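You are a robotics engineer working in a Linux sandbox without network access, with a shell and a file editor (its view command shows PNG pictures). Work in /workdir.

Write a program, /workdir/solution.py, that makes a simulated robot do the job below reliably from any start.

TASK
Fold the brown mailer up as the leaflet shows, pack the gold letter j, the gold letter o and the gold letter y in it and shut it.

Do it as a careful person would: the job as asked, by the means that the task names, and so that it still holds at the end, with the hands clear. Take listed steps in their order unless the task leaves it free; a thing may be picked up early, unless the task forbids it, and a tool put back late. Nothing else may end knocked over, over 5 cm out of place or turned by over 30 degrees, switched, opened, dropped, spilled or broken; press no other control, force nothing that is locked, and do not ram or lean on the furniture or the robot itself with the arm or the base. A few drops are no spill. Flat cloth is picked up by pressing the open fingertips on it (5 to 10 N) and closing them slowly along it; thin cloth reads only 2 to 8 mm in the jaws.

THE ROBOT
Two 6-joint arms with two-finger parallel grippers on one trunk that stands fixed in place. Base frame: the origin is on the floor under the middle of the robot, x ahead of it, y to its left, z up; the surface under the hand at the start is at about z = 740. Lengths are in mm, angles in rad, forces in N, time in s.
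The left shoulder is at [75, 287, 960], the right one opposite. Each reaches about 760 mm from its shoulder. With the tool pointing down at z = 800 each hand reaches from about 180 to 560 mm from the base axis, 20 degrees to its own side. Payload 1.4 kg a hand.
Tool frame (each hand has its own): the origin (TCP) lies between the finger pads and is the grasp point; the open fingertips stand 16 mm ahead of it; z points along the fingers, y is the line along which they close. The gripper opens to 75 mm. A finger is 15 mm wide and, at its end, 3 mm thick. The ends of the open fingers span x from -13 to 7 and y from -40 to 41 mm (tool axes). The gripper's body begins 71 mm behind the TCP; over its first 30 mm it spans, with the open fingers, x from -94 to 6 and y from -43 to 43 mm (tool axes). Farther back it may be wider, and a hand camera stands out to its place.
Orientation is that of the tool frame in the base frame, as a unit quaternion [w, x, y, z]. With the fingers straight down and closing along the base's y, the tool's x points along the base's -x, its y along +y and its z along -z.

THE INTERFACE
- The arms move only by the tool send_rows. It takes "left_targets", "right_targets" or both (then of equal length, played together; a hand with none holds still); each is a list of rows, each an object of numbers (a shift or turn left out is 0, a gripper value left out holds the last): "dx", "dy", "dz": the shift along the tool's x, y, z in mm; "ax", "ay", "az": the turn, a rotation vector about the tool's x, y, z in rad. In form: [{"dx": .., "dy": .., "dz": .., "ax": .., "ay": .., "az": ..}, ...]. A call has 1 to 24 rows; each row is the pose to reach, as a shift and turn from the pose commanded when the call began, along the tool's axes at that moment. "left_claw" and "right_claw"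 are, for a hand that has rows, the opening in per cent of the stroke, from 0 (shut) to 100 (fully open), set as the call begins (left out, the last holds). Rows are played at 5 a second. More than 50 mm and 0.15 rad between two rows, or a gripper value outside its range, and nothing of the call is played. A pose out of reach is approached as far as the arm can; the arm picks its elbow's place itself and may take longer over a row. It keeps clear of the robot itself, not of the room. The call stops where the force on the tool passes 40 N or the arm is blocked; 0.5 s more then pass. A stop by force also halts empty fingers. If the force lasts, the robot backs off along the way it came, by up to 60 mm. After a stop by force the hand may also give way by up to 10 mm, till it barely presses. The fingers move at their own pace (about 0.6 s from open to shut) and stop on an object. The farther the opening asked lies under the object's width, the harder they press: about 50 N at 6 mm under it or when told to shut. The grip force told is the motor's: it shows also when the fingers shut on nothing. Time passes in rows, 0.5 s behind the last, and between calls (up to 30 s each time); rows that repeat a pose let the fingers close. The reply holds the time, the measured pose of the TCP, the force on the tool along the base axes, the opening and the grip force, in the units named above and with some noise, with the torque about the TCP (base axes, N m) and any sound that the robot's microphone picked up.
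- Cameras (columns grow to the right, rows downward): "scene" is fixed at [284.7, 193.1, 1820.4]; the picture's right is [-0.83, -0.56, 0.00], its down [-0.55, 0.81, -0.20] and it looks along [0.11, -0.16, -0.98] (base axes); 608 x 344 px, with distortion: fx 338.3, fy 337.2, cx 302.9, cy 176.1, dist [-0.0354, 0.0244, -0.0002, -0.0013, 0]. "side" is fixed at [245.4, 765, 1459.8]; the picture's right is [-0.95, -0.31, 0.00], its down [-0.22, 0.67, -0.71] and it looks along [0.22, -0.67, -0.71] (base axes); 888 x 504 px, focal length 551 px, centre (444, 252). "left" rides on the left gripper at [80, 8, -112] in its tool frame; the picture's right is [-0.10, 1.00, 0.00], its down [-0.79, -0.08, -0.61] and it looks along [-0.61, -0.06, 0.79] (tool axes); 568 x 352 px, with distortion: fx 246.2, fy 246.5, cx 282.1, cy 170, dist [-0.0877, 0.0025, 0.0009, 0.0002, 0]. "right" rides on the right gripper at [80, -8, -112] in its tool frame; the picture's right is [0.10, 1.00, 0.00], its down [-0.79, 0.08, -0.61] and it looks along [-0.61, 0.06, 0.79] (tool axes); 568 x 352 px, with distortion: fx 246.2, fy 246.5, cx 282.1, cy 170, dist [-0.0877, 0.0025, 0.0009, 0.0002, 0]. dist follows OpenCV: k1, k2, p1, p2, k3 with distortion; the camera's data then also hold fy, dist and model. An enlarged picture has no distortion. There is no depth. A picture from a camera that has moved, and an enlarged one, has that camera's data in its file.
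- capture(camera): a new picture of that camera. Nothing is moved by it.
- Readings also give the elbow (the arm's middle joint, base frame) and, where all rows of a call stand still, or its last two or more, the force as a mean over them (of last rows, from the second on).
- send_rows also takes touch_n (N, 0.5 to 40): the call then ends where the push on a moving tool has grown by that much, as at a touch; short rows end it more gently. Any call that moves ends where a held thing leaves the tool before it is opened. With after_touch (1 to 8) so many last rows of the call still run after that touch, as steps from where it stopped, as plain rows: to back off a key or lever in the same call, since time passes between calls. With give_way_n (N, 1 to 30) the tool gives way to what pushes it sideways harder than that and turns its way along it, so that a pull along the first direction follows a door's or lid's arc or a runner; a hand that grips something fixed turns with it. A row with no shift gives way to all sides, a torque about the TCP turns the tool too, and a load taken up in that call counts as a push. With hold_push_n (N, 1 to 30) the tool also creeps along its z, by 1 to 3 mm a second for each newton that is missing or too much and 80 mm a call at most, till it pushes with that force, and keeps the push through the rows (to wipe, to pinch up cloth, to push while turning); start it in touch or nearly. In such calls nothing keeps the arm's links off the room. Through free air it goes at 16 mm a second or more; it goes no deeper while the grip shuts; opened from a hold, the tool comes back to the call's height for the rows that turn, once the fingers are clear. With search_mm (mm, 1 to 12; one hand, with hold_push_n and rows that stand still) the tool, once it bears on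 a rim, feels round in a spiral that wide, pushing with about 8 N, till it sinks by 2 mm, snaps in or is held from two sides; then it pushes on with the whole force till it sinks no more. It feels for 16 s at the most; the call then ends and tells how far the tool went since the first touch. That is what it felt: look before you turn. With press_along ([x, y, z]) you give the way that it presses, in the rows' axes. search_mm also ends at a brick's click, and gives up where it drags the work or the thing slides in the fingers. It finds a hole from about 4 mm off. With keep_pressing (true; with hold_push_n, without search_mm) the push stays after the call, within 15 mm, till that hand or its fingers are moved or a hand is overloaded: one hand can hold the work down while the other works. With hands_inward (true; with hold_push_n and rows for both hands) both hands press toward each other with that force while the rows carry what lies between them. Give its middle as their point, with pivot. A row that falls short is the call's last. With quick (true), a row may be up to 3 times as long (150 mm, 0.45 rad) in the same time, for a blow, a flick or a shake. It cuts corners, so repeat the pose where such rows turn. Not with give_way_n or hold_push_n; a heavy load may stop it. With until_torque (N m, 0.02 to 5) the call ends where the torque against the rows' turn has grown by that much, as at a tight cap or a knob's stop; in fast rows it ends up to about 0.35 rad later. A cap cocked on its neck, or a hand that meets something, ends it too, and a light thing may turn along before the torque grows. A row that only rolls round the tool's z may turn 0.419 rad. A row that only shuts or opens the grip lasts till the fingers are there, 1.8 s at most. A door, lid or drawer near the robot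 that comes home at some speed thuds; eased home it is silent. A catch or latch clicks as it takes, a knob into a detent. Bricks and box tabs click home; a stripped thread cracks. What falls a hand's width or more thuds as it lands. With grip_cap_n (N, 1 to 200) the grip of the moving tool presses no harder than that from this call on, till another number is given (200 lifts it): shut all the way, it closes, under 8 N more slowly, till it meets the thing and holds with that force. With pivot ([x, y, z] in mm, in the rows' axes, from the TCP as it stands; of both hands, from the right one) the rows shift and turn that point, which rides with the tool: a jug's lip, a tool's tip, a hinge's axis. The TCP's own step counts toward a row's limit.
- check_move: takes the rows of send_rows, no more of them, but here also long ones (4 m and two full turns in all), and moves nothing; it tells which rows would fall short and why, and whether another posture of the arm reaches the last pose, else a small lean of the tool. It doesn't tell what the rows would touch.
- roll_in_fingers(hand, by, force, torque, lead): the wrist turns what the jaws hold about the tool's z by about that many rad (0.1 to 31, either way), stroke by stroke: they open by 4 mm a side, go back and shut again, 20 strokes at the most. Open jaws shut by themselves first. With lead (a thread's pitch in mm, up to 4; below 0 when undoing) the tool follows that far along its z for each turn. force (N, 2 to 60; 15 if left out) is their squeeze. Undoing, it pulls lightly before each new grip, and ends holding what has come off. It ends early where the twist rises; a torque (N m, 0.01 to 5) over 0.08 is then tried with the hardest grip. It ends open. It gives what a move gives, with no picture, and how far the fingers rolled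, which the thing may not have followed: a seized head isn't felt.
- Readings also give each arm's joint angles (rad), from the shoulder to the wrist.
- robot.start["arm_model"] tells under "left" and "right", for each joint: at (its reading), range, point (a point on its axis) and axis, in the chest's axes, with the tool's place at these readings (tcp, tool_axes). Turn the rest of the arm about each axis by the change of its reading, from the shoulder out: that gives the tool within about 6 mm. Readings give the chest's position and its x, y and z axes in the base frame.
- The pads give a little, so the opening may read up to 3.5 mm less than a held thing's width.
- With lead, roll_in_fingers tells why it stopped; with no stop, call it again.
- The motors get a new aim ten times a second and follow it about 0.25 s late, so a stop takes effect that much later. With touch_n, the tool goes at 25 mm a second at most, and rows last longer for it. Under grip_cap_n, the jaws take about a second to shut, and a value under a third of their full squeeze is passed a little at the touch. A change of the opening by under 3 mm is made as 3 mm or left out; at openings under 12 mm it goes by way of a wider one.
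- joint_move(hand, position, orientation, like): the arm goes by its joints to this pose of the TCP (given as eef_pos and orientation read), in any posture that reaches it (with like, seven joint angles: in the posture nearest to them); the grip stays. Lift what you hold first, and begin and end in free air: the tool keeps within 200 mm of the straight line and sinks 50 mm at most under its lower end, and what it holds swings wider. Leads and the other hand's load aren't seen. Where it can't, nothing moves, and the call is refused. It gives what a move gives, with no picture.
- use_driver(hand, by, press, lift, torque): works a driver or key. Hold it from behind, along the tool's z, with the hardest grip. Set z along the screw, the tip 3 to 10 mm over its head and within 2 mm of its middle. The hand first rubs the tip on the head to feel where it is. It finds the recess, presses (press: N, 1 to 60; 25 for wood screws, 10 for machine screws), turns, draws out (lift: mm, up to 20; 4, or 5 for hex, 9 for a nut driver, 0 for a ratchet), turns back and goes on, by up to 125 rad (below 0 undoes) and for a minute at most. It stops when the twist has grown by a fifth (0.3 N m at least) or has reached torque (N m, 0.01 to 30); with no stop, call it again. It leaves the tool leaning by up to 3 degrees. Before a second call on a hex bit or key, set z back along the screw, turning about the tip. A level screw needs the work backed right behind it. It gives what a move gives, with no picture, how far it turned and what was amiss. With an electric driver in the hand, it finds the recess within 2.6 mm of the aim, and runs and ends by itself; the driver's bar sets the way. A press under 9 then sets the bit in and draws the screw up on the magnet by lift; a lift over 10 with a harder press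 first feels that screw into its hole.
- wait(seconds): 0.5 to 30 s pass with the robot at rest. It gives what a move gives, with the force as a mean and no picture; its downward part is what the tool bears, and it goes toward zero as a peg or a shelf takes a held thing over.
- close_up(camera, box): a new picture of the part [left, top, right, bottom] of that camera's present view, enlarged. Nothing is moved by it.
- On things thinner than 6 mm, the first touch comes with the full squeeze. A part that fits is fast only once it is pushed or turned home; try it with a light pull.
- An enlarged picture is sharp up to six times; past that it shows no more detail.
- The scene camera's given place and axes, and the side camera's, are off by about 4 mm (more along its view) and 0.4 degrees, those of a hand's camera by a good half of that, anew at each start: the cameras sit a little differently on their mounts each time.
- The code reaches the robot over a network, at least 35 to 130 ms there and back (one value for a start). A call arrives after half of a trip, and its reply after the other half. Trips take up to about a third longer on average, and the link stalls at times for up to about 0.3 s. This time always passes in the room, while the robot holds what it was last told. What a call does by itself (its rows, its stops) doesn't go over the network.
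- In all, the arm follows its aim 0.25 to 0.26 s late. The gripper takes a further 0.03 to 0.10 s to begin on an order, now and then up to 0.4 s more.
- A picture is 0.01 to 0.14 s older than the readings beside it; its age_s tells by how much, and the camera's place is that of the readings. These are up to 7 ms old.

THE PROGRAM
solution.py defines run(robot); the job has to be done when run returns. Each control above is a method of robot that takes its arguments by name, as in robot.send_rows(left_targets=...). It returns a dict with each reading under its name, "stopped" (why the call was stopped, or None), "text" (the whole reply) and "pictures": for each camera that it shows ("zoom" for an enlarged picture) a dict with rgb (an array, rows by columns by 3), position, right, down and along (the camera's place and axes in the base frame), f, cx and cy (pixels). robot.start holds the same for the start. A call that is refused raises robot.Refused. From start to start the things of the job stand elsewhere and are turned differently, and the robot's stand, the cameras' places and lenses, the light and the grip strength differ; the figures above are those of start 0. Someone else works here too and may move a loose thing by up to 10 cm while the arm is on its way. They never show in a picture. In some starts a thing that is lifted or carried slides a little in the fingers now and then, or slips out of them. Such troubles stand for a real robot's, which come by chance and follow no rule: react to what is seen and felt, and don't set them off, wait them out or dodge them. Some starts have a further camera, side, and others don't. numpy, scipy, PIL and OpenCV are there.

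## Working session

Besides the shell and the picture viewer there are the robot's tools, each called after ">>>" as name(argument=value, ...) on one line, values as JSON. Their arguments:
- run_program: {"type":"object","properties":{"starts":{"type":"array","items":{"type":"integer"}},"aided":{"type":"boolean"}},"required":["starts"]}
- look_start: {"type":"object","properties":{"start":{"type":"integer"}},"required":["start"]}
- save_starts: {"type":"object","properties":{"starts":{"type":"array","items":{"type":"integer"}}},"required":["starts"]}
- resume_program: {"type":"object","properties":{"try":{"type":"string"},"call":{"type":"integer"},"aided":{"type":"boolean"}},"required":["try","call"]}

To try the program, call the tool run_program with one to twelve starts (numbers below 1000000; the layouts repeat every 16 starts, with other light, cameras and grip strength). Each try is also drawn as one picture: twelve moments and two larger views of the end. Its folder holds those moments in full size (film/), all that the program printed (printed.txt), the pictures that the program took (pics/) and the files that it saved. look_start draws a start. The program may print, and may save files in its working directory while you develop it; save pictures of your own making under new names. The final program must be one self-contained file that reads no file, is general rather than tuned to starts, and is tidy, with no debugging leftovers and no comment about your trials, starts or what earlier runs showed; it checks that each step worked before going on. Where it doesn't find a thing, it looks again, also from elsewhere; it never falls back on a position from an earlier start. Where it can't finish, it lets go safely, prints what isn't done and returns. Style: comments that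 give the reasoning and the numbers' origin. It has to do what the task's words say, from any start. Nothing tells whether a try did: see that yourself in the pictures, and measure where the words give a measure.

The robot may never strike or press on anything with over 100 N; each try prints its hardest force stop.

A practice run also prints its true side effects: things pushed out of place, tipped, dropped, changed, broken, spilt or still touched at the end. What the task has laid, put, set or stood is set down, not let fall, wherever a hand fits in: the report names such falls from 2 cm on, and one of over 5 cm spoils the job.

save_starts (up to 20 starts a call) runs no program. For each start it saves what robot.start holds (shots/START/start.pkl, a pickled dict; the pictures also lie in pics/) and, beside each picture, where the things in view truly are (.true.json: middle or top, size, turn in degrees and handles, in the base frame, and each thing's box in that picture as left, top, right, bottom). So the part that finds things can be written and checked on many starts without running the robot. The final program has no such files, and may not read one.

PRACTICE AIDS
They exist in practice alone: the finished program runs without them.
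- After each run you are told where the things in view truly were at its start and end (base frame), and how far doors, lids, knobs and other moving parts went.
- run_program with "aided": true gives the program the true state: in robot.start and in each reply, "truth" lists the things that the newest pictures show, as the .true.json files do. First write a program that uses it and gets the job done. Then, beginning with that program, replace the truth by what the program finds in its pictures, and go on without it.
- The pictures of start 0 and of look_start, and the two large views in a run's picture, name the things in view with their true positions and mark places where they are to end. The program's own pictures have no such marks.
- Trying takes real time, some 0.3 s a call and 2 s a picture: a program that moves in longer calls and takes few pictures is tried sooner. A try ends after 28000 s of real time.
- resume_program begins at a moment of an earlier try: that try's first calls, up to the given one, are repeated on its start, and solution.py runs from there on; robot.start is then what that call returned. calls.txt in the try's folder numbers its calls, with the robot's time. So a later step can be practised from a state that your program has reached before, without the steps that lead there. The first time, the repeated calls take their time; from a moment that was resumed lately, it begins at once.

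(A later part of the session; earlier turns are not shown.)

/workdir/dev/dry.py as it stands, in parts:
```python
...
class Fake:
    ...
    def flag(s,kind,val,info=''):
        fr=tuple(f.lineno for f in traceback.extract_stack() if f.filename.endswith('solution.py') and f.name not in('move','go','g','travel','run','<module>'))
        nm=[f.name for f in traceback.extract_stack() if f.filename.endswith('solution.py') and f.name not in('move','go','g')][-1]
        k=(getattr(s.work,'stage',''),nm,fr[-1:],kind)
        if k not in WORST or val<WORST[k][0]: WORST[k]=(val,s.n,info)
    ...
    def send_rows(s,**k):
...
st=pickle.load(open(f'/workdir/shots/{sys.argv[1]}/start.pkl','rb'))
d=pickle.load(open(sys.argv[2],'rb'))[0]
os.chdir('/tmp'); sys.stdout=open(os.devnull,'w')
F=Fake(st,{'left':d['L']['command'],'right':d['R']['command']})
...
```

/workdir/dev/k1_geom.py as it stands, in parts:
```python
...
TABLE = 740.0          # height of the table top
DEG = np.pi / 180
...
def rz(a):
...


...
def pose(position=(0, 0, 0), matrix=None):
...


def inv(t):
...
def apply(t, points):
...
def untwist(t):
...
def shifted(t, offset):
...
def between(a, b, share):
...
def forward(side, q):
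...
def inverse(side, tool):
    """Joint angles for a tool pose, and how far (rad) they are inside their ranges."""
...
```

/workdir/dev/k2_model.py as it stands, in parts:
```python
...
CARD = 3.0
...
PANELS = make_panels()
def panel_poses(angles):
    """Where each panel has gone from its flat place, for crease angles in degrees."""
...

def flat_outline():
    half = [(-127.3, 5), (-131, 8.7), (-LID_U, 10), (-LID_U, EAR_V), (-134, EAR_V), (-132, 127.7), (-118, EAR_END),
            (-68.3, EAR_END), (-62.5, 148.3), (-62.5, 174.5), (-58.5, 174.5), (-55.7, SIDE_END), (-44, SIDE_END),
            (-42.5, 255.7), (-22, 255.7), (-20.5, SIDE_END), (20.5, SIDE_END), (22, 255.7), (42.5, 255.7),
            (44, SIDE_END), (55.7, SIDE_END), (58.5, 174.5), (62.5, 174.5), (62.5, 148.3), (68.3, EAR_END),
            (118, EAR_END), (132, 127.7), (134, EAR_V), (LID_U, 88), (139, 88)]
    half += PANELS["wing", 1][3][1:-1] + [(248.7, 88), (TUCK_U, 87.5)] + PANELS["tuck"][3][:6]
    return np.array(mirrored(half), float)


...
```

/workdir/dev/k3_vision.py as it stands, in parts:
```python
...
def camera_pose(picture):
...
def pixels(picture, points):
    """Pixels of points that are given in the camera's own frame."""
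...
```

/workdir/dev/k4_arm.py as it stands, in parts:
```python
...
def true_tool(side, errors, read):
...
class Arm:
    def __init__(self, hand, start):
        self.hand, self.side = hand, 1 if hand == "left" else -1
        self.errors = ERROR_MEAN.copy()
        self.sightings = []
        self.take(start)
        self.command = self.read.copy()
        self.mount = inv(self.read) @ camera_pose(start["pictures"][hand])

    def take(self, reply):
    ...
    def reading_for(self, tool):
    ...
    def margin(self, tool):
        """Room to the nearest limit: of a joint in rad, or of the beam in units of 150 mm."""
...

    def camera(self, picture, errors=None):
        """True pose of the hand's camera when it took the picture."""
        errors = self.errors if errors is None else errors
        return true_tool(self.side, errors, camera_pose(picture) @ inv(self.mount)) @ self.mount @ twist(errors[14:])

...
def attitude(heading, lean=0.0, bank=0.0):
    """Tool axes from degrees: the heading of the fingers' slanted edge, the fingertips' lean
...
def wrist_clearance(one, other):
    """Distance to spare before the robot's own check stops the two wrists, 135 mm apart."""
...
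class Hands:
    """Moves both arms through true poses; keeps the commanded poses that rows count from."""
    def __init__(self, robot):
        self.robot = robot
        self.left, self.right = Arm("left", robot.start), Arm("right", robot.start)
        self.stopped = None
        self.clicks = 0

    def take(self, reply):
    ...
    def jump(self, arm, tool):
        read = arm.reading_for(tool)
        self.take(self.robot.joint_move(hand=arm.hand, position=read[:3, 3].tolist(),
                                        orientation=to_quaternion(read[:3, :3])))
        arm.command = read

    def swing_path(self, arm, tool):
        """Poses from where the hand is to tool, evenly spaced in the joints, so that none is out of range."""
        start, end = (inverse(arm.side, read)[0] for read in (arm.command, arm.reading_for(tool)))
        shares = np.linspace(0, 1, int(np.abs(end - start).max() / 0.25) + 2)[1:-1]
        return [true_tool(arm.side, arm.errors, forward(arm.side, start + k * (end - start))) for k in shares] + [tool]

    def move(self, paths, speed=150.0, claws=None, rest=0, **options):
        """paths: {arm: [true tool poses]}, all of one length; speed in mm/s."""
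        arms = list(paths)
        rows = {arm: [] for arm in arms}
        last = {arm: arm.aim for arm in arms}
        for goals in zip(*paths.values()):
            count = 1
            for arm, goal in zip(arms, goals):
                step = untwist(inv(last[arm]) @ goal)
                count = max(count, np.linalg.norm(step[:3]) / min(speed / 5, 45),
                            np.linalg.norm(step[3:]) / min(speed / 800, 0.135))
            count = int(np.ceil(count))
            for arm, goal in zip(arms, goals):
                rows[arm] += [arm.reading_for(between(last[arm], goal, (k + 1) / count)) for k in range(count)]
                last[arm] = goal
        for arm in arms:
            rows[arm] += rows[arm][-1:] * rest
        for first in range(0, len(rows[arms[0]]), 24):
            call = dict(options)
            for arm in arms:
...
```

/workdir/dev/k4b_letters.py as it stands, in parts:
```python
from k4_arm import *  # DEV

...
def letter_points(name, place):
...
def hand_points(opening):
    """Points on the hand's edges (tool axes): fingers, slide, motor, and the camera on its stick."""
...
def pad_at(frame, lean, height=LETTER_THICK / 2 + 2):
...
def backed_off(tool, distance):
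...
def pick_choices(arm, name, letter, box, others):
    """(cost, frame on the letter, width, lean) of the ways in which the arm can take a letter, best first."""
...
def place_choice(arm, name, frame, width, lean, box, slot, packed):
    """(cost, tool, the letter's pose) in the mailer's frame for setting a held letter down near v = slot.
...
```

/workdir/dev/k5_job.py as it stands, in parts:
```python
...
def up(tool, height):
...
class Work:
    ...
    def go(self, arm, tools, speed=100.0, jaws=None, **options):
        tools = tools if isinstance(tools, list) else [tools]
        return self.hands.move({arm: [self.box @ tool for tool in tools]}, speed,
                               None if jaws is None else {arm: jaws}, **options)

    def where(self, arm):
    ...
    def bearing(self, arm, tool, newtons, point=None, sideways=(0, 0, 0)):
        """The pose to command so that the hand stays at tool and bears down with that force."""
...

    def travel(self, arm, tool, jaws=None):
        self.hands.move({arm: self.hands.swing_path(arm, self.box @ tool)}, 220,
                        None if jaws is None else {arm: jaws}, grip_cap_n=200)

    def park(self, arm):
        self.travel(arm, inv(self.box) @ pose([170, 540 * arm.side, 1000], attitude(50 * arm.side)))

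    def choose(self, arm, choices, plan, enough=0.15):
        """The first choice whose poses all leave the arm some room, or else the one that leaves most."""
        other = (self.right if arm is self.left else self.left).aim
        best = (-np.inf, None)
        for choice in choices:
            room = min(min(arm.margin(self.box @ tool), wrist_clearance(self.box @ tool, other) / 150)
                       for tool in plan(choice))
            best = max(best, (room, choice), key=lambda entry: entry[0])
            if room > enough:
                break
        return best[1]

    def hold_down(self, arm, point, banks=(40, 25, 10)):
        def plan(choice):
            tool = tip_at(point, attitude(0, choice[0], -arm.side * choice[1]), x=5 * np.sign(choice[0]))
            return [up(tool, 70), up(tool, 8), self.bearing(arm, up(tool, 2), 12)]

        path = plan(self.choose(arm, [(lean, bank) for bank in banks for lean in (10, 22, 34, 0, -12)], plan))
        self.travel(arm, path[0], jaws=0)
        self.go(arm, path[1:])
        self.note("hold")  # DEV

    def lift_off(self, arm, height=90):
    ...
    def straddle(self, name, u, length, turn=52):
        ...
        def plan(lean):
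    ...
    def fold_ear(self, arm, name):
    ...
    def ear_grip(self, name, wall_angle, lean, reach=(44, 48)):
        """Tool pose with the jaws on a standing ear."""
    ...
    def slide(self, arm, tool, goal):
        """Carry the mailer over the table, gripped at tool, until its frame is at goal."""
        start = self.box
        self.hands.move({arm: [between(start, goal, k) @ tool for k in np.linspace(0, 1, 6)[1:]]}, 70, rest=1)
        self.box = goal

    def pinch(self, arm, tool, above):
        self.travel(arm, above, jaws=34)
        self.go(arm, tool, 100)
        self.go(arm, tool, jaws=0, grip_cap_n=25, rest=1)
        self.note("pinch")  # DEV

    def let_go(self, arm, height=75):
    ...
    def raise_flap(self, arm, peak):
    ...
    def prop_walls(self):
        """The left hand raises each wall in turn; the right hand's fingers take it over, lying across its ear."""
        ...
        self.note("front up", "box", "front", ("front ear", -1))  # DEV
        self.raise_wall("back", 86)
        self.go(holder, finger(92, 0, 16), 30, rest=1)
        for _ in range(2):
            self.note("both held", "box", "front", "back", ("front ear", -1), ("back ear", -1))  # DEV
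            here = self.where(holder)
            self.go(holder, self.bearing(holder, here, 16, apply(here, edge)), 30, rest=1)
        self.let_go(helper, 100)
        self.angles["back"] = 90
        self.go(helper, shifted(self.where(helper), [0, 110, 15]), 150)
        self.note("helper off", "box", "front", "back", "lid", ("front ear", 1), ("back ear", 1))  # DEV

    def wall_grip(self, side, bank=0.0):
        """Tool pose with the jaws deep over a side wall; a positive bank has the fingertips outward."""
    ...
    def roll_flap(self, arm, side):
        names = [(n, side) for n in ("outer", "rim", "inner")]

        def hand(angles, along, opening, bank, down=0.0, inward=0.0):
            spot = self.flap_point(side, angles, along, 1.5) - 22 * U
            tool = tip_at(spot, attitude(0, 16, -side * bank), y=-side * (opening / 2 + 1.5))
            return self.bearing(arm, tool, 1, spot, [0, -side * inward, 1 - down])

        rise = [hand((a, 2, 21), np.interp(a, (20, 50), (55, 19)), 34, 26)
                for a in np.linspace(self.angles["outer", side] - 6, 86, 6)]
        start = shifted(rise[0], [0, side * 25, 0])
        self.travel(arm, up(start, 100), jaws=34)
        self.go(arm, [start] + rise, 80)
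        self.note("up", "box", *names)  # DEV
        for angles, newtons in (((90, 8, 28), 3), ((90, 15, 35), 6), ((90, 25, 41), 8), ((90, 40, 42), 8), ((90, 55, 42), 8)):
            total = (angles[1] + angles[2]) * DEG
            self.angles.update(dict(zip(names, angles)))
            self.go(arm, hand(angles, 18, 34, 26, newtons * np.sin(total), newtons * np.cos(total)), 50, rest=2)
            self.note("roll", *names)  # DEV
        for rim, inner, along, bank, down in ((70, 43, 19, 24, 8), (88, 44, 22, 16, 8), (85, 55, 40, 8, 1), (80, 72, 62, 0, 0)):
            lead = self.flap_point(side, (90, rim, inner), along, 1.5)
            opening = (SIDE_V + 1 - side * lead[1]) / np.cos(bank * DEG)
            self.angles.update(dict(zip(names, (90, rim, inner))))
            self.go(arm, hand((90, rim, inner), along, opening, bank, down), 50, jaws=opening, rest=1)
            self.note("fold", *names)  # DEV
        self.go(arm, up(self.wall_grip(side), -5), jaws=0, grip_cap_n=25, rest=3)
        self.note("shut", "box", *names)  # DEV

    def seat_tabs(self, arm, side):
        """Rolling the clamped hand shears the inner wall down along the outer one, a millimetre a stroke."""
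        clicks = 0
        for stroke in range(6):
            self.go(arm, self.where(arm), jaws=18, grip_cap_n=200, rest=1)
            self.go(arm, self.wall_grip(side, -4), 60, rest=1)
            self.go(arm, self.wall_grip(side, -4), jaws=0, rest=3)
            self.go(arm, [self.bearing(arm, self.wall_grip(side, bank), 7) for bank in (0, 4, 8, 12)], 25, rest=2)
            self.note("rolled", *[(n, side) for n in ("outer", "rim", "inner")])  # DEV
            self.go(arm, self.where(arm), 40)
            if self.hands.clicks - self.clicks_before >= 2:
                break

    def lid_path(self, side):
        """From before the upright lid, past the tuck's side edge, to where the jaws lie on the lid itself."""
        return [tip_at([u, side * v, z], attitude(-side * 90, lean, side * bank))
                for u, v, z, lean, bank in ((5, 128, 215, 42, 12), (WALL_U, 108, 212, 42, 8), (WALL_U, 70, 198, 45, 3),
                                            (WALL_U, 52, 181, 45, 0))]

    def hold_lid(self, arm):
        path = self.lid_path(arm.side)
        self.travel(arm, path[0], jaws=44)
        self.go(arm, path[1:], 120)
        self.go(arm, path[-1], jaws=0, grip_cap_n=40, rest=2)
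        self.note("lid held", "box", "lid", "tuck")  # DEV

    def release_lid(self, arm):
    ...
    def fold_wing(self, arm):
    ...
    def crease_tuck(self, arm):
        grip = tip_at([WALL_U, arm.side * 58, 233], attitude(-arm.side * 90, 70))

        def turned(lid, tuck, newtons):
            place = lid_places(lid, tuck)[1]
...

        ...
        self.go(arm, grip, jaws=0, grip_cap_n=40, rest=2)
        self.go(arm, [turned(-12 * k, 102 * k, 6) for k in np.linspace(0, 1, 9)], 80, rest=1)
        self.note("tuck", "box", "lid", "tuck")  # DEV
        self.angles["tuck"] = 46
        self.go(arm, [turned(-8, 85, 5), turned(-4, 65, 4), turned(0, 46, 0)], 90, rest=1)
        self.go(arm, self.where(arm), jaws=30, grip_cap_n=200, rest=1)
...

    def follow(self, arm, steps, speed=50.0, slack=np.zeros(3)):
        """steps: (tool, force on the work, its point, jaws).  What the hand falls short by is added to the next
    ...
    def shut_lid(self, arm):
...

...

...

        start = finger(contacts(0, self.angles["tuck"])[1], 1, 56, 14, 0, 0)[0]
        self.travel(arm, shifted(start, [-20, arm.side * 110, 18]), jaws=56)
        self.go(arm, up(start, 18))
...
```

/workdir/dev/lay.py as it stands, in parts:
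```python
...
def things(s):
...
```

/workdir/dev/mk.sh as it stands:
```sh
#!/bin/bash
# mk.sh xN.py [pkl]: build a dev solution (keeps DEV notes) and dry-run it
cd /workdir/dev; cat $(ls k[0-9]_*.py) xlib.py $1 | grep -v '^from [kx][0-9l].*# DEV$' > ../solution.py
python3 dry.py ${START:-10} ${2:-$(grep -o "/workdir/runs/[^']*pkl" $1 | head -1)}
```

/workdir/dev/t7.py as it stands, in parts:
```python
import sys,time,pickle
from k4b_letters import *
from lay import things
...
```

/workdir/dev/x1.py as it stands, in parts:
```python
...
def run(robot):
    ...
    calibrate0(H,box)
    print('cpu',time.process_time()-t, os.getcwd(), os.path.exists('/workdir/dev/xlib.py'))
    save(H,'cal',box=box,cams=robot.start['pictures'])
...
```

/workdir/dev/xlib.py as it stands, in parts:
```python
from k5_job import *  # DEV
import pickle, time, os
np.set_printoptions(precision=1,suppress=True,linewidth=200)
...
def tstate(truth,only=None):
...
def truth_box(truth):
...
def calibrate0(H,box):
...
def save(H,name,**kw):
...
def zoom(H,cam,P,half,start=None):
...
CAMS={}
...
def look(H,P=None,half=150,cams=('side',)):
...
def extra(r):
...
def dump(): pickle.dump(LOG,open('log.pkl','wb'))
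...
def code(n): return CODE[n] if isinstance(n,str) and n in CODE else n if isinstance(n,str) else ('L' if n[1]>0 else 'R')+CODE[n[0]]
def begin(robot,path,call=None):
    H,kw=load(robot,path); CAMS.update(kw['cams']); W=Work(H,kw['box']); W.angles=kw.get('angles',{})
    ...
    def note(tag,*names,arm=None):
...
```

```bash
cd /workdir/dev; df -h /workdir | tail -1; mv k4b_letters.py k5_letters.py; mv k5_job.py k6_work.py; sed -i 's/from k4b_letters/from k5_letters/' t7.py; sed -i 's/from k5_job/from k6_work/' clr.py; sed -i 's/^from k4_arm import/from k5_letters import/' k6_work.py; sed -i 's/from k5_job import/from k7_job import/' xlib.py
python3 - <<'E'
s=open('k6_work.py').read()
old=s[s.index("    def travel(self"):s.index("    def park(self")]
new='''    def clearance(self, arm, tool, opening, load):
        """Distance from the hand at tool to the raised panels and to the other hand."""
        other = self.right if arm is self.left else self.left
        points = apply(tool, np.r_[hand_points(opening), load])
        to_hand = cKDTree(apply(self.where(other), hand_points(other.width))).query(points)[0].min() - 6
        return min(card_clearance(points, self.angles), to_hand, points[:, 2].min(),
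                   wrist_clearance(tool, self.where(other)) + 10)

    def travel(self, arm, tool, jaws=None, load=np.zeros((0, 3)), speed=220):
        """Through free air, by the first of some ways round that keeps the hand 15 mm off everything."""
        start, opening = inv(self.box) @ arm.aim, max(arm.width, jaws or 0)
        wanted = min(15, *(self.clearance(arm, end, opening, load) - 2 for end in (start, tool)))
        detours = [(0, 0, 0), (0, 0, 40), (0, 80, 0), (0, 0, 90), (0, 100, 50), (-60, 0, 50), (0, 190, 0), (-60, 130, 60),
                   (0, 0, 150), (0, 190, 90), (-60, 260, 40)]
        ways = []
        for detour, ends in itertools.product(detours, ((1, 1), (0, 1), (1, 0))):
            offset = np.multiply(detour, [1, arm.side, 1])
            stops = [self.box @ t for t in (start, shifted(start, ends[0] * offset), shifted(tool, ends[1] * offset), tool)]
            if min(arm.margin(stop) for stop in stops[1:3]) < min(0.03, arm.margin(stops[0]), arm.margin(stops[3])):
                continue
            path = stops[:2] + arm.swing_path(*stops[1:3]) + stops[3:]
            room = min(self.clearance(arm, inv(self.box) @ between(a, b, share), opening, load)
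                       for a, b in zip(path, path[1:])
                       for share in np.linspace(0, 1, int(np.linalg.norm(a[:3, 3] - b[:3, 3]) / 14) + 2)[1:])
            ways.append((room, path))
            if room >= wanted:
                break
        room, path = max(ways, key=lambda way: way[0])
        self.note("travel", room=room, wanted=wanted, tried=len(ways))  # DEV
        options = {} if jaws is None else dict(claws={arm: jaws}, grip_cap_n=200)
        return self.hands.move({arm: path[1:]}, speed, **options)

    def approach(self, arm, tool, jaws=None):
        self.travel(arm, tool, jaws)
        self.look()

'''
s=s.replace(old,new)
s=s.replace("self.travel(arm, path[0], jaws=","self.approach(arm, path[0], jaws=").replace("self.travel(arm, above, jaws=34)","self.approach(arm, above, jaws=34)").replace("self.travel(arm, up(start, 100), jaws=34)","self.approach(arm, up(start, 100), jaws=34)").replace("self.travel(arm, shifted(start, [-20,","self.approach(arm, shifted(start, [-20,")
old=s[s.index("    def seat_tabs("):s.index("    def lid_path(")]
new='''    def seat_tabs(self, arm, side, clicks):
        """Rolling the clamped hand shears the inner wall down along the outer one, a millimetre a stroke."""
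        for stroke in range(7):
            if stroke:
                self.go(arm, self.where(arm), jaws=arm.width + 8, grip_cap_n=200, rest=1)
            self.go(arm, self.wall_grip(side, -4), 60, rest=1)
            self.go(arm, self.wall_grip(side, -4), jaws=0, grip_cap_n=200, rest=3)
            self.go(arm, [self.bearing(arm, self.wall_grip(side, bank), 10) for bank in (0, 4, 8, 12)], 25, rest=2)
            self.note("rolled", "box", *[(n, side) for n in ("outer", "rim", "inner")])  # DEV
            self.go(arm, self.where(arm), 40)
            if self.hands.clicks - clicks >= 2:
                break
        self.angles.update({(name, side): 90 for name in ("outer", "rim", "inner")})

    def leave_wall(self, arm):
        self.go(arm, self.where(arm), jaws=26, grip_cap_n=200, rest=1)
        self.go(arm, self.wall_grip(arm.side), 50)
        self.go(arm, up(self.wall_grip(arm.side), 90), 150)

'''
s=s.replace(old,new)
s=s.replace("turned(-12 * k, 102 * k, 6)","turned(-4 * k, 102 * k, 6)").replace("turned(-8, 85, 5), turned(-4, 65, 4)","turned(-3, 85, 5), turned(-2, 65, 4)")
s=s.replace("        self.angles[\"back\"] = 90\n","        self.angles[\"back\"] = 90\n")
open('k6_work.py','w').write(s)

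s=open('k4_arm.py').read()
old=s[s.index("    def swing_path(self, arm, tool):"):s.index("    def move(self, paths")]
s=s.replace(old,'')
s=s.replace("    def camera(self, picture, errors=None):",'''    def swing_path(self, here, there):
        """Poses after here up to there, evenly spaced in the joints, so that none is out of range."""
        start, end = (inverse(self.side, self.reading_for(tool))[0] for tool in (here, there))
        shares = np.linspace(0, 1, int(np.abs(end - start).max() / 0.25) + 2)[1:-1]
        return [true_tool(self.side, self.errors, forward(self.side, start + k * (end - start))) for k in shares] + [there]

    def camera(self, picture, errors=None):''')
s=s.replace('''            count = 1
            for arm, goal in zip(arms, goals):''','''            count = 0.001 * (len(paths[arms[0]]) == 1)
            for arm, goal in zip(arms, goals):''').replace("count = int(np.ceil(count))","count = int(np.ceil(count - 0.0005))")
open('k4_arm.py','w').write(s)

s=open('k2_model.py').read()
s=s.replace("def flat_outline():",'''def card_clearance(points, angles):
    """Least distance of points to the panels that are off the table, each taken as a rectangle."""
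    least = np.inf
    for name, place in panel_poses(angles).items():
        if not np.allclose(place, np.eye(4)):
            corners, local = np.array(PANELS[name][3]), apply(inv(place), points)
            beyond = np.maximum([*corners.min(0), 0] - local, local - [*corners.max(0), CARD])
            least = min(least, np.linalg.norm(np.maximum(beyond, 0), axis=1).min())
    return least


def flat_outline():''')
open('k2_model.py','w').write(s)
E
sed -n '/def move(self/,$p' k4_arm.py
```

```text
/dev/vda        252G  2.0G   80G   3% /
    def move(self, paths, speed=150.0, claws=None, rest=0, **options):
        """paths: {arm: [true tool poses]}, all of one length; speed in mm/s."""
        arms = list(paths)
        rows = {arm: [] for arm in arms}
        last = {arm: arm.aim for arm in arms}
        for goals in zip(*paths.values()):
            count = 0.001 * (len(paths[arms[0]]) == 1)
            for arm, goal in zip(arms, goals):
                step = untwist(inv(last[arm]) @ goal)
                count = max(count, np.linalg.norm(step[:3]) / min(speed / 5, 45),
                            np.linalg.norm(step[3:]) / min(speed / 800, 0.135))
            count = int(np.ceil(count - 0.0005))
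            for arm, goal in zip(arms, goals):
                rows[arm] += [arm.reading_for(between(last[arm], goal, (k + 1) / count)) for k in range(count)]
                last[arm] = goal
        for arm in arms:
            rows[arm] += rows[arm][-1:] * rest
        for first in range(0, len(rows[arms[0]]), 24):
            call = dict(options)
            for arm in arms:
                steps = [untwist(inv(arm.command) @ row) for row in rows[arm][first:first + 24]]
                call[arm.hand + "_targets"] = [dict(zip(("dx", "dy", "dz", "ax", "ay", "az"), s.tolist()))
                                               for s in steps]
                if claws and arm in claws and first == 0:
                    call[arm.hand + "_claw"] = float(np.clip(claws[arm] / 0.75, 0, 100))
            reply = self.take(self.robot.send_rows(**call))
            self.stopped = reply["stopped"] or next((f"{key}: {reply[key]}" for key in reply if "out of reach" in key), None)
            if self.stopped:
                for arm in (self.left, self.right) if reply["stopped"] else arms:
                    arm.command = arm.read.copy()
                return False
            for arm in arms:
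                arm.command = rows[arm][first:first + 24][-1]
        return True
```

```bash
cd /workdir/dev; python3 - <<'E'
s=open('k4_arm.py').read()
s=s[:s.index("    def move(self, paths")]+'''    def play(self, arm, rows, **options):
        """One call.  Gives why it fell short, or None."""
        steps = [untwist(inv(arm.command) @ row).tolist() for row in rows]
        options[arm.hand + "_targets"] = [dict(zip(("dx", "dy", "dz", "ax", "ay", "az"), step)) for step in steps]
        reply = self.take(self.robot.send_rows(**options))
        arm.command = rows[-1]
        if reply["stopped"]:
            # A stop slackens both arms; the other one takes up its push again.
            other = self.right if arm is self.left else self.left
            held, arm.command, other.command = other.command, arm.read.copy(), other.read.copy()
            if 3 < np.linalg.norm(held[:3, 3] - other.read[:3, 3]) < 45 and "restoring" not in self.__dict__:
                self.restoring = True
                self.play(other, [between(other.read, held, share) for share in (0.25, 0.5, 0.75, 1)])
                del self.restoring
            return reply["stopped"]
        if any("out of reach" in key for key in reply):
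            arm.command, arm.adrift = arm.read.copy(), True
            return "out of reach"

    def move(self, arm, tools, speed, jaws=None, rest=0, **options):
        """Through true poses at speed (mm/s, and 1 rad for 160 mm), with the jaws' opening in mm and
        so many still rows at the end.  Gives why it fell short, or None."""
        rows = []
        for last, goal in zip([arm.aim] + tools, tools):
            step = untwist(inv(last) @ goal)
            count = int(np.ceil(max(1, np.linalg.norm(step[:3]) / min(speed / 5, 45),
                                    np.linalg.norm(step[3:]) / min(speed / 800, 0.135))))
            rows += [arm.reading_for(between(last, goal, (k + 1) / count)) for k in range(count)]
        rows += rows[-1:] * rest
        if jaws is not None:
            options[arm.hand + "_claw"] = float(np.clip(jaws / 0.75, 0, 100))
        for first in range(0, len(rows), 24):
            why = self.play(arm, rows[first:first + 24], **options)
            if why:
                return why
'''
s=s.replace("        arm.command = read\n","        arm.command, arm.adrift = read, False\n").replace("        self.sightings = []\n","        self.sightings = []\n        self.adrift = False                # whether the commanded pose is known only roughly\n").replace("        self.stopped = None\n","")
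open('k4_arm.py','w').write(s)
s=open('k6_work.py').read()
s=s.replace('''        return self.hands.move({arm: [self.box @ tool for tool in tools]}, speed,
                               None if jaws is None else {arm: jaws}, **options)''','''        return self.hands.move(arm, [self.box @ tool for tool in tools], speed, jaws, **options)''')
s=s.replace('''        options = {} if jaws is None else dict(claws={arm: jaws}, grip_cap_n=200)
        return self.hands.move({arm: path[1:]}, speed, **options)''','''        why = self.hands.move(arm, path[1:], speed, jaws, **({} if jaws is None else {"grip_cap_n": 200}))
        if arm.adrift and not why:
            self.hands.jump(arm, path[-1])
        return why''')
s=s.replace("self.hands.move({arm: [between(start, goal, k) @ tool for k in np.linspace(0, 1, 6)[1:]]}, 70, rest=1)","self.hands.move(arm, [between(start, goal, k) @ tool for k in np.linspace(0, 1, 6)[1:]], 70, rest=1)")
s=s.replace("self.go(arm, path[-1], jaws=0, grip_cap_n=40, rest=2)\n        self.note(\"lid held\"","self.go(arm, path[-1], jaws=0, grip_cap_n=40, rest=2)\n        self.note(\"lid held\"")
open('k6_work.py','w').write(s)
E
cat > k7_job.py <<'E'
from k6_work import *  # DEV

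FLOOR_HOLD = (25, 12)


def station(x, y, degrees):
    return pose([x, y, TABLE], rz(degrees * DEG))


class Job(Work):
    def carry_by_ear(self, goal):
        grip = self.ear_grip(("back ear", 1), 0, 15)
        self.pinch(self.left, grip, up(grip, 70))
        self.slide(self.left, grip, goal)
        self.let_go(self.left)
        self.look()

    def first_ear(self):
        left, right = self.left, self.right
        self.hold_down(right, [0, -235, CARD])
        self.straddle(("back ear", 1), 90, 57.3)
        self.fold_ear(left, ("back ear", 1))
        self.lift_off(right)
        self.park(right)
        self.carry_by_ear(station(max(self.box[0, 3], 350), max(self.box[1, 3] + 15, 200), 0))

    def stand_ears(self):
        left, right = self.left, self.right
        self.straddle(("inner", 1), -20, 72.4, 48)
        self.straddle(("inner", -1), 0, 72.4, 48)
        self.straddle(("back ear", -1), 90, 57.3)
        self.straddle(("front ear", -1), -82, 57.3)
        self.straddle(("front ear", 1), -82, 57.3)
        self.hold_down(right, [0, -140, CARD], (22, 10))
        self.fold_ear(left, ("front ear", 1))
        self.lift_off(right)
        self.park(right)
        self.hold_down(left, [-20, 60, CARD])
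        self.fold_ear(right, ("front ear", -1))
        self.fold_ear(right, ("back ear", -1))
        self.lift_off(left)

    def crease_flaps(self):
        left, right = self.left, self.right
        self.park(left)
        self.hold_down(right, [-10, -20, CARD], FLOOR_HOLD)
        self.raise_flap(left, 92)
        self.lift_off(right)
        self.park(right)
        self.hold_down(left, [-10, 20, CARD], FLOOR_HOLD)
        self.raise_flap(right, 52)
        self.lift_off(left)
        self.park(right)
        self.carry_by_ear(station(380, 190, 22))

    def left_wall(self):
        self.prop_walls()
        clicks = self.hands.clicks
        self.roll_flap(self.left, 1)
        self.seat_tabs(self.left, 1, clicks)

    def right_wall(self):
        left, right = self.left, self.right
        self.lift_off(right, 70)
        self.go(right, shifted(self.where(right), [0, -120, 60]), 150)
        self.go(left, self.wall_grip(1), 60, rest=1)
        self.go(left, self.wall_grip(1), jaws=0, grip_cap_n=40, rest=2)
        self.look()
        self.slide(left, self.where(left), station(380, 168, 22))
        clicks = self.hands.clicks
        self.roll_flap(right, -1)
        self.seat_tabs(right, -1, clicks)
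        for arm in (right, left):
            self.leave_wall(arm)
            self.park(arm)
        self.look()

    def plan_packing(self, name, slots, packed):
        """(cost, slot, arm, grip frame, width, lean, tool when set down, the letter's pose then)."""
        others = [letter_points(n, place) for n, place in self.letters.items() if n != name]
        plans = []
        for arm in (self.right, self.left):
            choices = pick_choices(arm, name, self.letters[name], self.box, others)
            choices = [c for c in choices if c[2] < 25][:3] + [c for c in choices if c[2] >= 25][:4]
            for slot, (cost, *grip) in itertools.product(slots, choices):
                price, *placing = place_choice(arm, name, *grip, self.box, slot, packed)
                plans.append((cost + price, slot, arm, *grip, *placing))
            if any(plan[0] < 10 for plan in plans):
                break
        return sorted((plan for plan in plans if plan[0] < np.inf), key=lambda plan: plan[0])

    def pack_letters(self):
        self.find_letters()
        costs = {(name, plan[1]): plan[0] for name in LETTERS for plan in self.plan_packing(name, (54, 0, -54), [])[::-1]}
        slots = min(itertools.permutations((54, 0, -54)), key=lambda s: sum(costs.get(key, 50) for key in zip(LETTERS, s)))
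        packed = []
        for name, slot in zip(LETTERS, slots):
            packed.append(letter_points(name, self.pack(name, slot, packed)))
        self.park(self.right)
        self.park(self.left)

    def pack(self, name, slot, packed):
        cost, _, arm, frame, width, lean, down, lying = self.plan_packing(name, [slot], packed)[0]
        self.note("plan %s %.1f slot %d w%d lean %d" % (name, cost, slot, width, lean), arm=arm)  # DEV

        def grip():
            return inv(self.box) @ pad_at(self.letters[name] @ frame, lean)

        self.travel(arm, backed_off(grip(), 95), min(width + 22, 75))
        self.letters[name] = self.see_letter(arm, name)
        self.follow(arm, [(backed_off(grip(), distance), np.zeros(3), None, None) for distance in (30, 0)], 90)
        self.go(arm, self.where(arm), jaws=0, grip_cap_n=25, rest=2)
        self.note("grip " + name)  # DEV
        self.go(arm, up(grip(), 30))
        load = letter_points(name, inv(pad_at(frame, lean))) * 1.25
        self.travel(arm, up(down, 100), load=load, speed=170)
        self.follow(arm, [(up(down, height), np.zeros(3), None, None) for height in (85, 20, -1)], 90)
        self.note("down " + name)  # DEV
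        self.go(arm, inv(self.box) @ arm.aim, jaws=width + 10, grip_cap_n=200, rest=1)
        self.go(arm, [backed_off(self.where(arm), 20), up(down, 100)], 120)
        self.see_letter(arm, name)
        del self.letters[name]
        return lying

    def fold_wings(self):
        left, right = self.left, self.right
        self.hold_lid(left)
        self.fold_wing(right)
        self.park(right)
        self.release_lid(left)
        self.park(left)
        self.hold_lid(right)
        self.fold_wing(left)
        self.park(left)
        self.look()
        self.crease_tuck(right)
        self.park(right)

    def close_lid(self):
        self.shut_lid(self.left)
        self.angles.update(lid=90, tuck=90)
        self.park(self.left)
        self.look()

    STAGES = ("first_ear", "stand_ears", "crease_flaps", "left_wall", "right_wall", "pack_letters", "fold_wings", "close_lid")
E
python3 - <<'E'
s=open('/workdir/dev/xlib.py').read()
i=s.index("def begin(robot")
s=s[:i]+'''class DevJob(Job):
    def setup(W,robot,calls):
        W.calls=calls; W.shots=[]; W.last='left'; W.dry=getattr(robot,'dry',0) is True; W.truth=None; W.quiet=('grip','hold','scooped','free')
        if W.dry: robot.work=W
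        if W.dry and os.environ.get('CARD'): W.bearing=lambda arm,tool,*a,**k: tool
        class Count:
            def __getattr__(s,n):
                f=getattr(robot,n)
                if not callable(f) or n=='Refused': return f
                def g(**k):
                    W.calls+=1; r=f(**k)
                    for h in('left','right'):
                        if h+'_targets' in k: W.last=h
                    if 'click' in r['text'].lower() or 'thud' in r['text'].lower() or r['stopped'] or 'out of reach' in r['text']: print('  *',W.calls,extra(r)[:130])
                    if r.get('truth'): W.truth=r['truth']
                    return r
                return g
        W.hands.robot=Count(); W.note=W.devnote
    def devnote(W,tag,*names,arm=None,**k):
        if tag=='travel':
            if k['room']<min(k['wanted'],8): print('  travel tight',W.calls,{a:round(float(b)) for a,b in k.items()},file=sys.stderr if W.dry else sys.stdout)
            return
        if tag in W.quiet: return
        a=arm or getattr(W.hands,W.last); names=' '.join(code(n) for n in names)
        print(W.calls,tag,a.hand[0],apply(W.where(a),[0,0,16]).round(),'F',(W.box[:3,:3].T@a.force).round(),'w',a.width,tstate(W.hands.reply.get('truth'),names) if names else '')
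    def record(W,kind,p,truth,**kw):
        p=dict(p); p['rgb']=cv2.imencode('.png',p['rgb'])[1]
        W.shots.append(dict(kind=kind,call=W.calls,stage=getattr(W,'stage',''),pic=p,truth=truth,box=W.box.copy(),angles=dict(W.angles),
            arms={a.hand:dict(read=a.read.copy(),command=a.command.copy(),width=a.width,errors=a.errors.copy(),mount=a.mount) for a in(W.left,W.right)},**kw))
        pickle.dump(W.shots,open('shots.pkl','wb'))
    def scene_zoom(W,P):
        c=CAMS['scene']; u=pixels(c,apply(inv(camera_pose(c)),P)); h,w=c['rgb'].shape[:2]
        b=np.r_[np.maximum(u.min(0)-14,0),np.minimum(u.max(0)+14,[w,h])]
        return W.hands.take(W.hands.robot.close_up(camera='scene',box=b.tolist()))
class Aided(DevJob):
    def look(W):
        if W.dry: return
        r=W.scene_zoom(np.concatenate([apply(W.box@M,np.c_[PANELS[n][3],np.zeros(len(PANELS[n][3]))]) for n,M in panel_poses(W.angles).items()]))
        W.record('look',r['pictures']['zoom'],r['truth'])
        if any(t['name']=='brown mailer' for t in r['truth']):
            b=truth_box(r['truth']); d=untwist(inv(W.box)@b)[[0,1,5]]*[1,1,57.3]; W.box=b
            if np.abs(d).max()>3: print(W.calls,' box off',d)
    def letter_truth(W,truth):
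        return {t['name'][-1]:pose(np.array(t['centre'])-[0,0,8],rz(t['yaw']*DEG)) for t in truth if 'letter' in t['name']}
    def find_letters(W):
        if W.dry:
            import lay; W.letters=W.letter_truth(lay.things(int(os.environ.get('START',10))).values()); return
        r=W.hands.robot.capture(camera='scene'); W.letters=W.letter_truth(r['truth']); W.record('scene',r['pictures']['scene'],r['truth'])
        r=W.scene_zoom(np.concatenate([letter_points(n,p) for n,p in W.letters.items()])); W.record('letters',r['pictures']['zoom'],r['truth'])
    def see_letter(W,arm,name):
        if W.dry: return W.letters[name]
        W.hands.take(W.hands.robot.wait(seconds=.5)); r=W.hands.robot.capture(camera=arm.hand); W.record('hand',r['pictures'][arm.hand],r['truth'],hand=arm.hand,name=name)
        T=W.letter_truth(r['truth']); print(' letters',{n:(apply(inv(W.box),p[:3,3]).round().tolist()) for n,p in T.items()})
        return T.get(name,W.letters[name])
def fresh(robot,cls):
    H=Hands(robot); H.reply=robot.start; CAMS.update({c:p for c,p in robot.start['pictures'].items() if c in('scene','side')})
    W=cls(H,pose([350,150,TABLE])); W.setup(robot,0); return W
def begin(robot,path,cls):
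    H,kw=load(robot,path); CAMS.update(kw['cams']); W=cls(H,kw['box']); W.angles=kw.get('angles',{}); W.__dict__.update(kw.get('more',{}))
    H.left.adrift=H.right.adrift=False; H.reply=robot.start; W.setup(robot,kw.get('calls',38)); return W
def keep(W,name):
    save(W.hands,name,box=W.box,cams=CAMS,angles=W.angles,calls=W.calls,more={k:v for k,v in W.__dict__.items() if k in('scene','scene_error','letters')})
    print('== kept',name,'call',W.calls,tstate(W.truth))
def stages(W,first=0,last=8):
    for st in W.STAGES[first:last]:
        W.stage=st; getattr(W,st)(); keep(W,st)
def snap(W,P=(0,0,40),half=150,cam='side'):
    r=zoom(W.hands,cam,apply(W.box,P),half); print('snap',tstate(r['truth']))
'''
s=s.replace("import pickle, time, os","import pickle, time, os, sys")
open('/workdir/dev/xlib.py','w').write(s)
s=open('/workdir/dev/dry.py').read()
s=s.replace("d=pickle.load(open(sys.argv[2],'rb'))[0]\n","d=pickle.load(open(sys.argv[2],'rb'))[0] if len(sys.argv)>2 else {k:dict(command=Arm(h,st).read) for k,h in(('L','left'),('R','right'))}\n")
s=s.replace("'move','go','g','travel','run','<module>'","'move','play','go','g','travel','approach','run','<module>','stages'").replace("not in('move','go','g')]","not in('move','play','go','g')]")
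open('/workdir/dev/dry.py','w').write(s)
E
cat > x20.py <<'E'
from xlib import *  # DEV
def run(robot):
    W=fresh(robot,Aided); H=W.hands
    if W.dry:
        import lay; W.box=truth_box(lay.things(int(os.environ.get('START',10))).values())
        W.park(W.left); W.park(W.right)
    else:
        for a in (W.right,W.left): H.jump(a,pose([170,540*a.side,1000],attitude(50*a.side)))
        r=H.robot.capture(camera='scene'); W.box=truth_box(r['truth']); W.record('scene',r['pictures']['scene'],r['truth']); W.look()
        calibrate0(H,W.box); W.park(W.left); W.park(W.right); keep(W,'cal')
    stages(W)
E
time ./mk.sh x20.py
```

```text
!! stand_ears straddle 780 l table 5 call 62 
!! stand_ears travel 781 l table 5 call 63 
!! right_wall seat_tabs 969 r wrists 9 call 239 
!! right_wall seat_tabs 971 r wrists 9 call 245 
!! right_wall seat_tabs 966 r wrists 9 call 226 
!! right_wall leave_wall 977 r wrists 9 call 246 
!! fold_wings travel 1015 r joint -11 call 293 [ 0.3  1.3  0.2  1.4 -1.   0.1]
!! fold_wings fold_wing 1016 r joint -51 call 294 [ 0.4  1.4  0.2  1.5 -1.  -0. ]
!! fold_wings fold_wing 1017 r joint -25 call 295 [ 0.4  1.4  0.2  1.4 -1.   0.1]
!! fold_wings hold_lid 990 r joint -24 call 304 [ 0.7  1.2  0.2  1.4 -0.8 -1.2]
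!! fold_wings hold_lid 991 r joint -24 call 305 [ 0.7  1.2  0.2  1.4 -0.8 -1.2]
!! fold_wings crease_tuck 1032 r joint -24 call 312 [ 0.7  1.2  0.2  1.4 -0.8 -1.2]
!! fold_wings crease_tuck 1033 r joint -19 call 313 [ 0.7  1.2  0.2  1.4 -0.9 -1.2]
!! fold_wings crease_tuck 1034 r joint -4 call 314 [ 0.6  1.2  0.2  1.2 -1.2 -1.1]
!! fold_wings crease_tuck 1035 r joint -4 call 315 [ 0.6  1.3  0.2  1.2 -1.1 -1.1]
dry ok, calls 345

real	0m34.673s
user	0m34.742s
sys	0m0.059s
```

```bash
cd /workdir/dev; python3 - <<'E'
s=open('k7_job.py').read()
s=s.replace('''        for arm in (right, left):
            self.leave_wall(arm)
            self.park(arm)
''','''        self.leave_wall(right)
        self.park(right)
        self.look()
        self.slide(left, self.where(left), station(378, 145, 0))
        self.leave_wall(left)
        self.park(left)
''')
open('k7_job.py','w').write(s)
E
./mk.sh x20.py; (for s in 1 9 14 4; do echo S$s; START=$s python3 dry.py $s; done >/tmp/a.txt 2>&1 &  for s in 12 8 6 5; do echo S$s; START=$s python3 dry.py $s; done > /tmp/b.txt 2>&1; wait); cat /tmp/a.txt /tmp/b.txt | grep -v "l table 5\|wrists 9"
```

```text
S1
!! stand_ears fold_ear 808 r joint 3 call 83 [0.8 1.5 0.5 0.2 0.  1. ]
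!! stand_ears fold_ear 810 r joint 6 call 84 [0.8 1.4 0.6 0.2 0.  1. ]
!! crease_flaps travel 752 r joint -3 call 87 [1.  1.4 0.2 0.8 0.3 1. ]
!! crease_flaps hold_down 753 r joint -1 call 88 [1.  1.4 0.2 0.7 0.3 1. ]
!! crease_flaps lift_off 757 r joint 2 call 93 [1.  1.6 0.4 0.7 0.3 1. ]
!! crease_flaps travel 732 r joint 3 call 94 [1.  1.4 0.5 0.9 0.3 1. ]
!! right_wall travel 732 l joint 4 call 256 [ 1.2  0.4  1.2  1.5 -0.   0.3]
dry ok, calls 350
S9
!! stand_ears straddle 780 l table -1 call 54 
!! crease_flaps travel 752 l joint 7 call 94 [0.8 0.5 1.4 1.5 0.8 0.8]
!! right_wall travel 732 l joint 4 call 254 [ 1.2  0.4  1.2  1.5 -0.   0.3]
dry ok, calls 350
S14
!! stand_ears straddle 780 l table 2 call 62 
!! right_wall travel 732 l joint 4 call 256 [ 1.2  0.4  1.2  1.5 -0.   0.3]
dry ok, calls 352
S4
!! stand_ears straddle 780 l table 0 call 62 
!! right_wall travel 732 l joint 4 call 255 [ 1.2  0.4  1.2  1.5 -0.   0.3]
dry ok, calls 349
S12
!!  travel 732 l joint 6 call 0 [-0.5  0.2  1.5  1.5  0.  -0.5]
!! crease_flaps travel 752 l joint 6 call 94 [0.7 0.7 1.1 1.5 0.8 0.6]
!! right_wall travel 732 l joint 4 call 254 [ 1.2  0.4  1.2  1.5 -0.   0.3]
dry ok, calls 348
S8
!! stand_ears straddle 780 l table 2 call 62 
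!! crease_flaps travel 752 l joint 5 call 96 [0.9 0.7 1.1 1.5 0.8 0.8]
!! right_wall travel 732 l joint 4 call 256 [ 1.2  0.4  1.2  1.5 -0.   0.3]
dry ok, calls 349
S6
!!  travel 732 l joint 6 call 0 [-0.8  0.3  1.3  1.5 -0.  -0.8]
!! stand_ears straddle 780 l table -1 call 54 
!! crease_flaps travel 752 l joint 7 call 94 [0.8 0.5 1.4 1.5 0.8 0.8]
!! right_wall travel 732 l joint 4 call 254 [ 1.2  0.4  1.2  1.5 -0.   0.3]
dry ok, calls 347
S5
!!  travel 732 r joint 6 call 1 [ 0.5  0.3  1.4  1.5 -0.   0.5]
!! right_wall travel 732 l joint 4 call 254 [ 1.2  0.4  1.2  1.5 -0.   0.3]
!! pack_letters travel 1196 r joint 5 call 261 [-0.1 -0.   2.4  0.9 -0.4 -2. ]
dry ok, calls 348!! stand_ears straddle 780 l table 5 call 62 
!! stand_ears travel 781 l table 5 call 63 
!! right_wall seat_tabs 969 r wrists 9 call 239 
!! right_wall seat_tabs 971 r wrists 9 call 245 
!! right_wall seat_tabs 966 r wrists 9 call 226 
!! right_wall leave_wall 977 r wrists 9 call 246 
!! right_wall travel 732 l joint 4 call 254 [ 1.2  0.4  1.2  1.5 -0.   0.3]
dry ok, calls 349
```

```bash
cd /workdir/dev; python3 - <<'E'
s=open('k7_job.py').read()
s=s.replace("station(max(self.box[0, 3], 350),","station(np.clip(self.box[0, 3], 355, 405),")
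open('k7_job.py','w').write(s)
s=open('k6_work.py').read()
s=s.replace('''        best = (-np.inf, None)
        for choice in choices:
            room = min(min(arm.margin(self.box @ tool), wrist_clearance(self.box @ tool, other) / 150)
                       for tool in plan(choice))''','''        upper_hand = hand_points(60)[hand_points(60)[:, 2] < -30]
        best = (-np.inf, None)
        for choice in choices:
            room = min(min(arm.margin(self.box @ tool), wrist_clearance(self.box @ tool, other) / 150,
                           apply(tool, upper_hand)[:, 2].min() / 50) for tool in plan(choice))''')
open('k6_work.py','w').write(s)
E
./mk.sh x20.py >/tmp/c.txt 2>&1 & sleep 2; START=1 python3 dry.py 1 2>&1 | grep -v "wrists 9"; wait; START=9 python3 dry.py 9 2>&1 | grep -v "wrists 9"; grep -v "wrists 9" /tmp/c.txt
```

```text
!! first_ear travel 753 r joint -1 call 2 [ 0.6  1.4  0.2  1.3 -0.1  0.5]
!! first_ear hold_down 754 r joint 1 call 4 [ 0.6  1.3  0.4  1.2 -0.1  0.5]
!! first_ear lift_off 758 r joint 2 call 17 [ 0.6  1.3  0.5  1.3 -0.1  0.5]
!! first_ear travel 732 r joint 2 call 18 [ 0.6  1.3  0.5  1.3 -0.1  0.5]
!! stand_ears straddle 778 l beam -0 call 53 
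!! stand_ears straddle 780 l beam 4 call 54 
!! stand_ears straddle 781 l beam 4 call 55 
!! stand_ears straddle 781 l table 4 call 55 
!! stand_ears travel 753 r joint -2 call 66 [0.8 1.4 0.2 1.3 0.  0.9]
!! stand_ears hold_down 754 r joint 0 call 67 [0.8 1.3 0.3 1.2 0.  0.9]
!! stand_ears lift_off 758 r joint 2 call 72 [0.8 1.3 0.4 1.3 0.  0.8]
!! stand_ears travel 732 r joint 2 call 73 [0.8 1.3 0.4 1.3 0.  0.8]
!! crease_flaps travel 753 r joint -55 call 88 [1.  1.4 0.2 1.2 0.  1. ]
!! crease_flaps hold_down 754 r joint -53 call 89 [1.  1.4 0.2 1.2 0.  1. ]
!! crease_flaps lift_off 758 r joint -49 call 94 [1.  1.5 0.2 1.4 0.1 1. ]
!! crease_flaps travel 732 r joint -49 call 95 [1.  1.5 0.2 1.4 0.1 1. ]
!! right_wall travel 732 l joint 4 call 257 [ 1.2  0.4  1.2  1.5 -0.   0.3]
dry ok, calls 351
!! stand_ears straddle 778 l beam -29 call 60 
!! stand_ears straddle 780 l beam -27 call 61 
!! stand_ears straddle 781 l beam -26 call 62 
!! stand_ears straddle 781 l table 4 call 54 
!! stand_ears travel 782 l beam -18 call 63 
!! stand_ears straddle 774 l beam -6 call 57 
!! stand_ears straddle 775 l beam -22 call 58 
!! stand_ears straddle 776 l beam -22 call 59 
!! crease_flaps travel 753 r joint 6 call 85 [1.  1.2 0.6 1.1 0.  1. ]
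!! right_wall travel 732 l joint 4 call 254 [ 1.2  0.4  1.2  1.5 -0.   0.3]
dry ok, calls 350
!! first_ear travel 782 l table 1 call 11 
!! stand_ears straddle 775 l beam -21 call 58 
!! stand_ears straddle 776 l beam -21 call 59 
!! stand_ears straddle 778 l beam -27 call 52 
!! stand_ears straddle 780 l beam -27 call 53 
!! stand_ears straddle 781 l beam -27 call 54 
!! stand_ears straddle 781 l table 4 call 54 
!! stand_ears travel 782 l beam -22 call 55 
!! stand_ears straddle 774 l beam -4 call 57 
!! crease_flaps travel 753 r joint 5 call 85 [1.  1.2 0.6 1.1 0.  1. ]
!! crease_flaps hold_down 754 r joint 7 call 86 [1.  1.2 0.6 1.  0.  1. ]
!! right_wall travel 732 l joint 4 call 254 [ 1.2  0.4  1.2  1.5 -0.   0.3]
dry ok, calls 349
```

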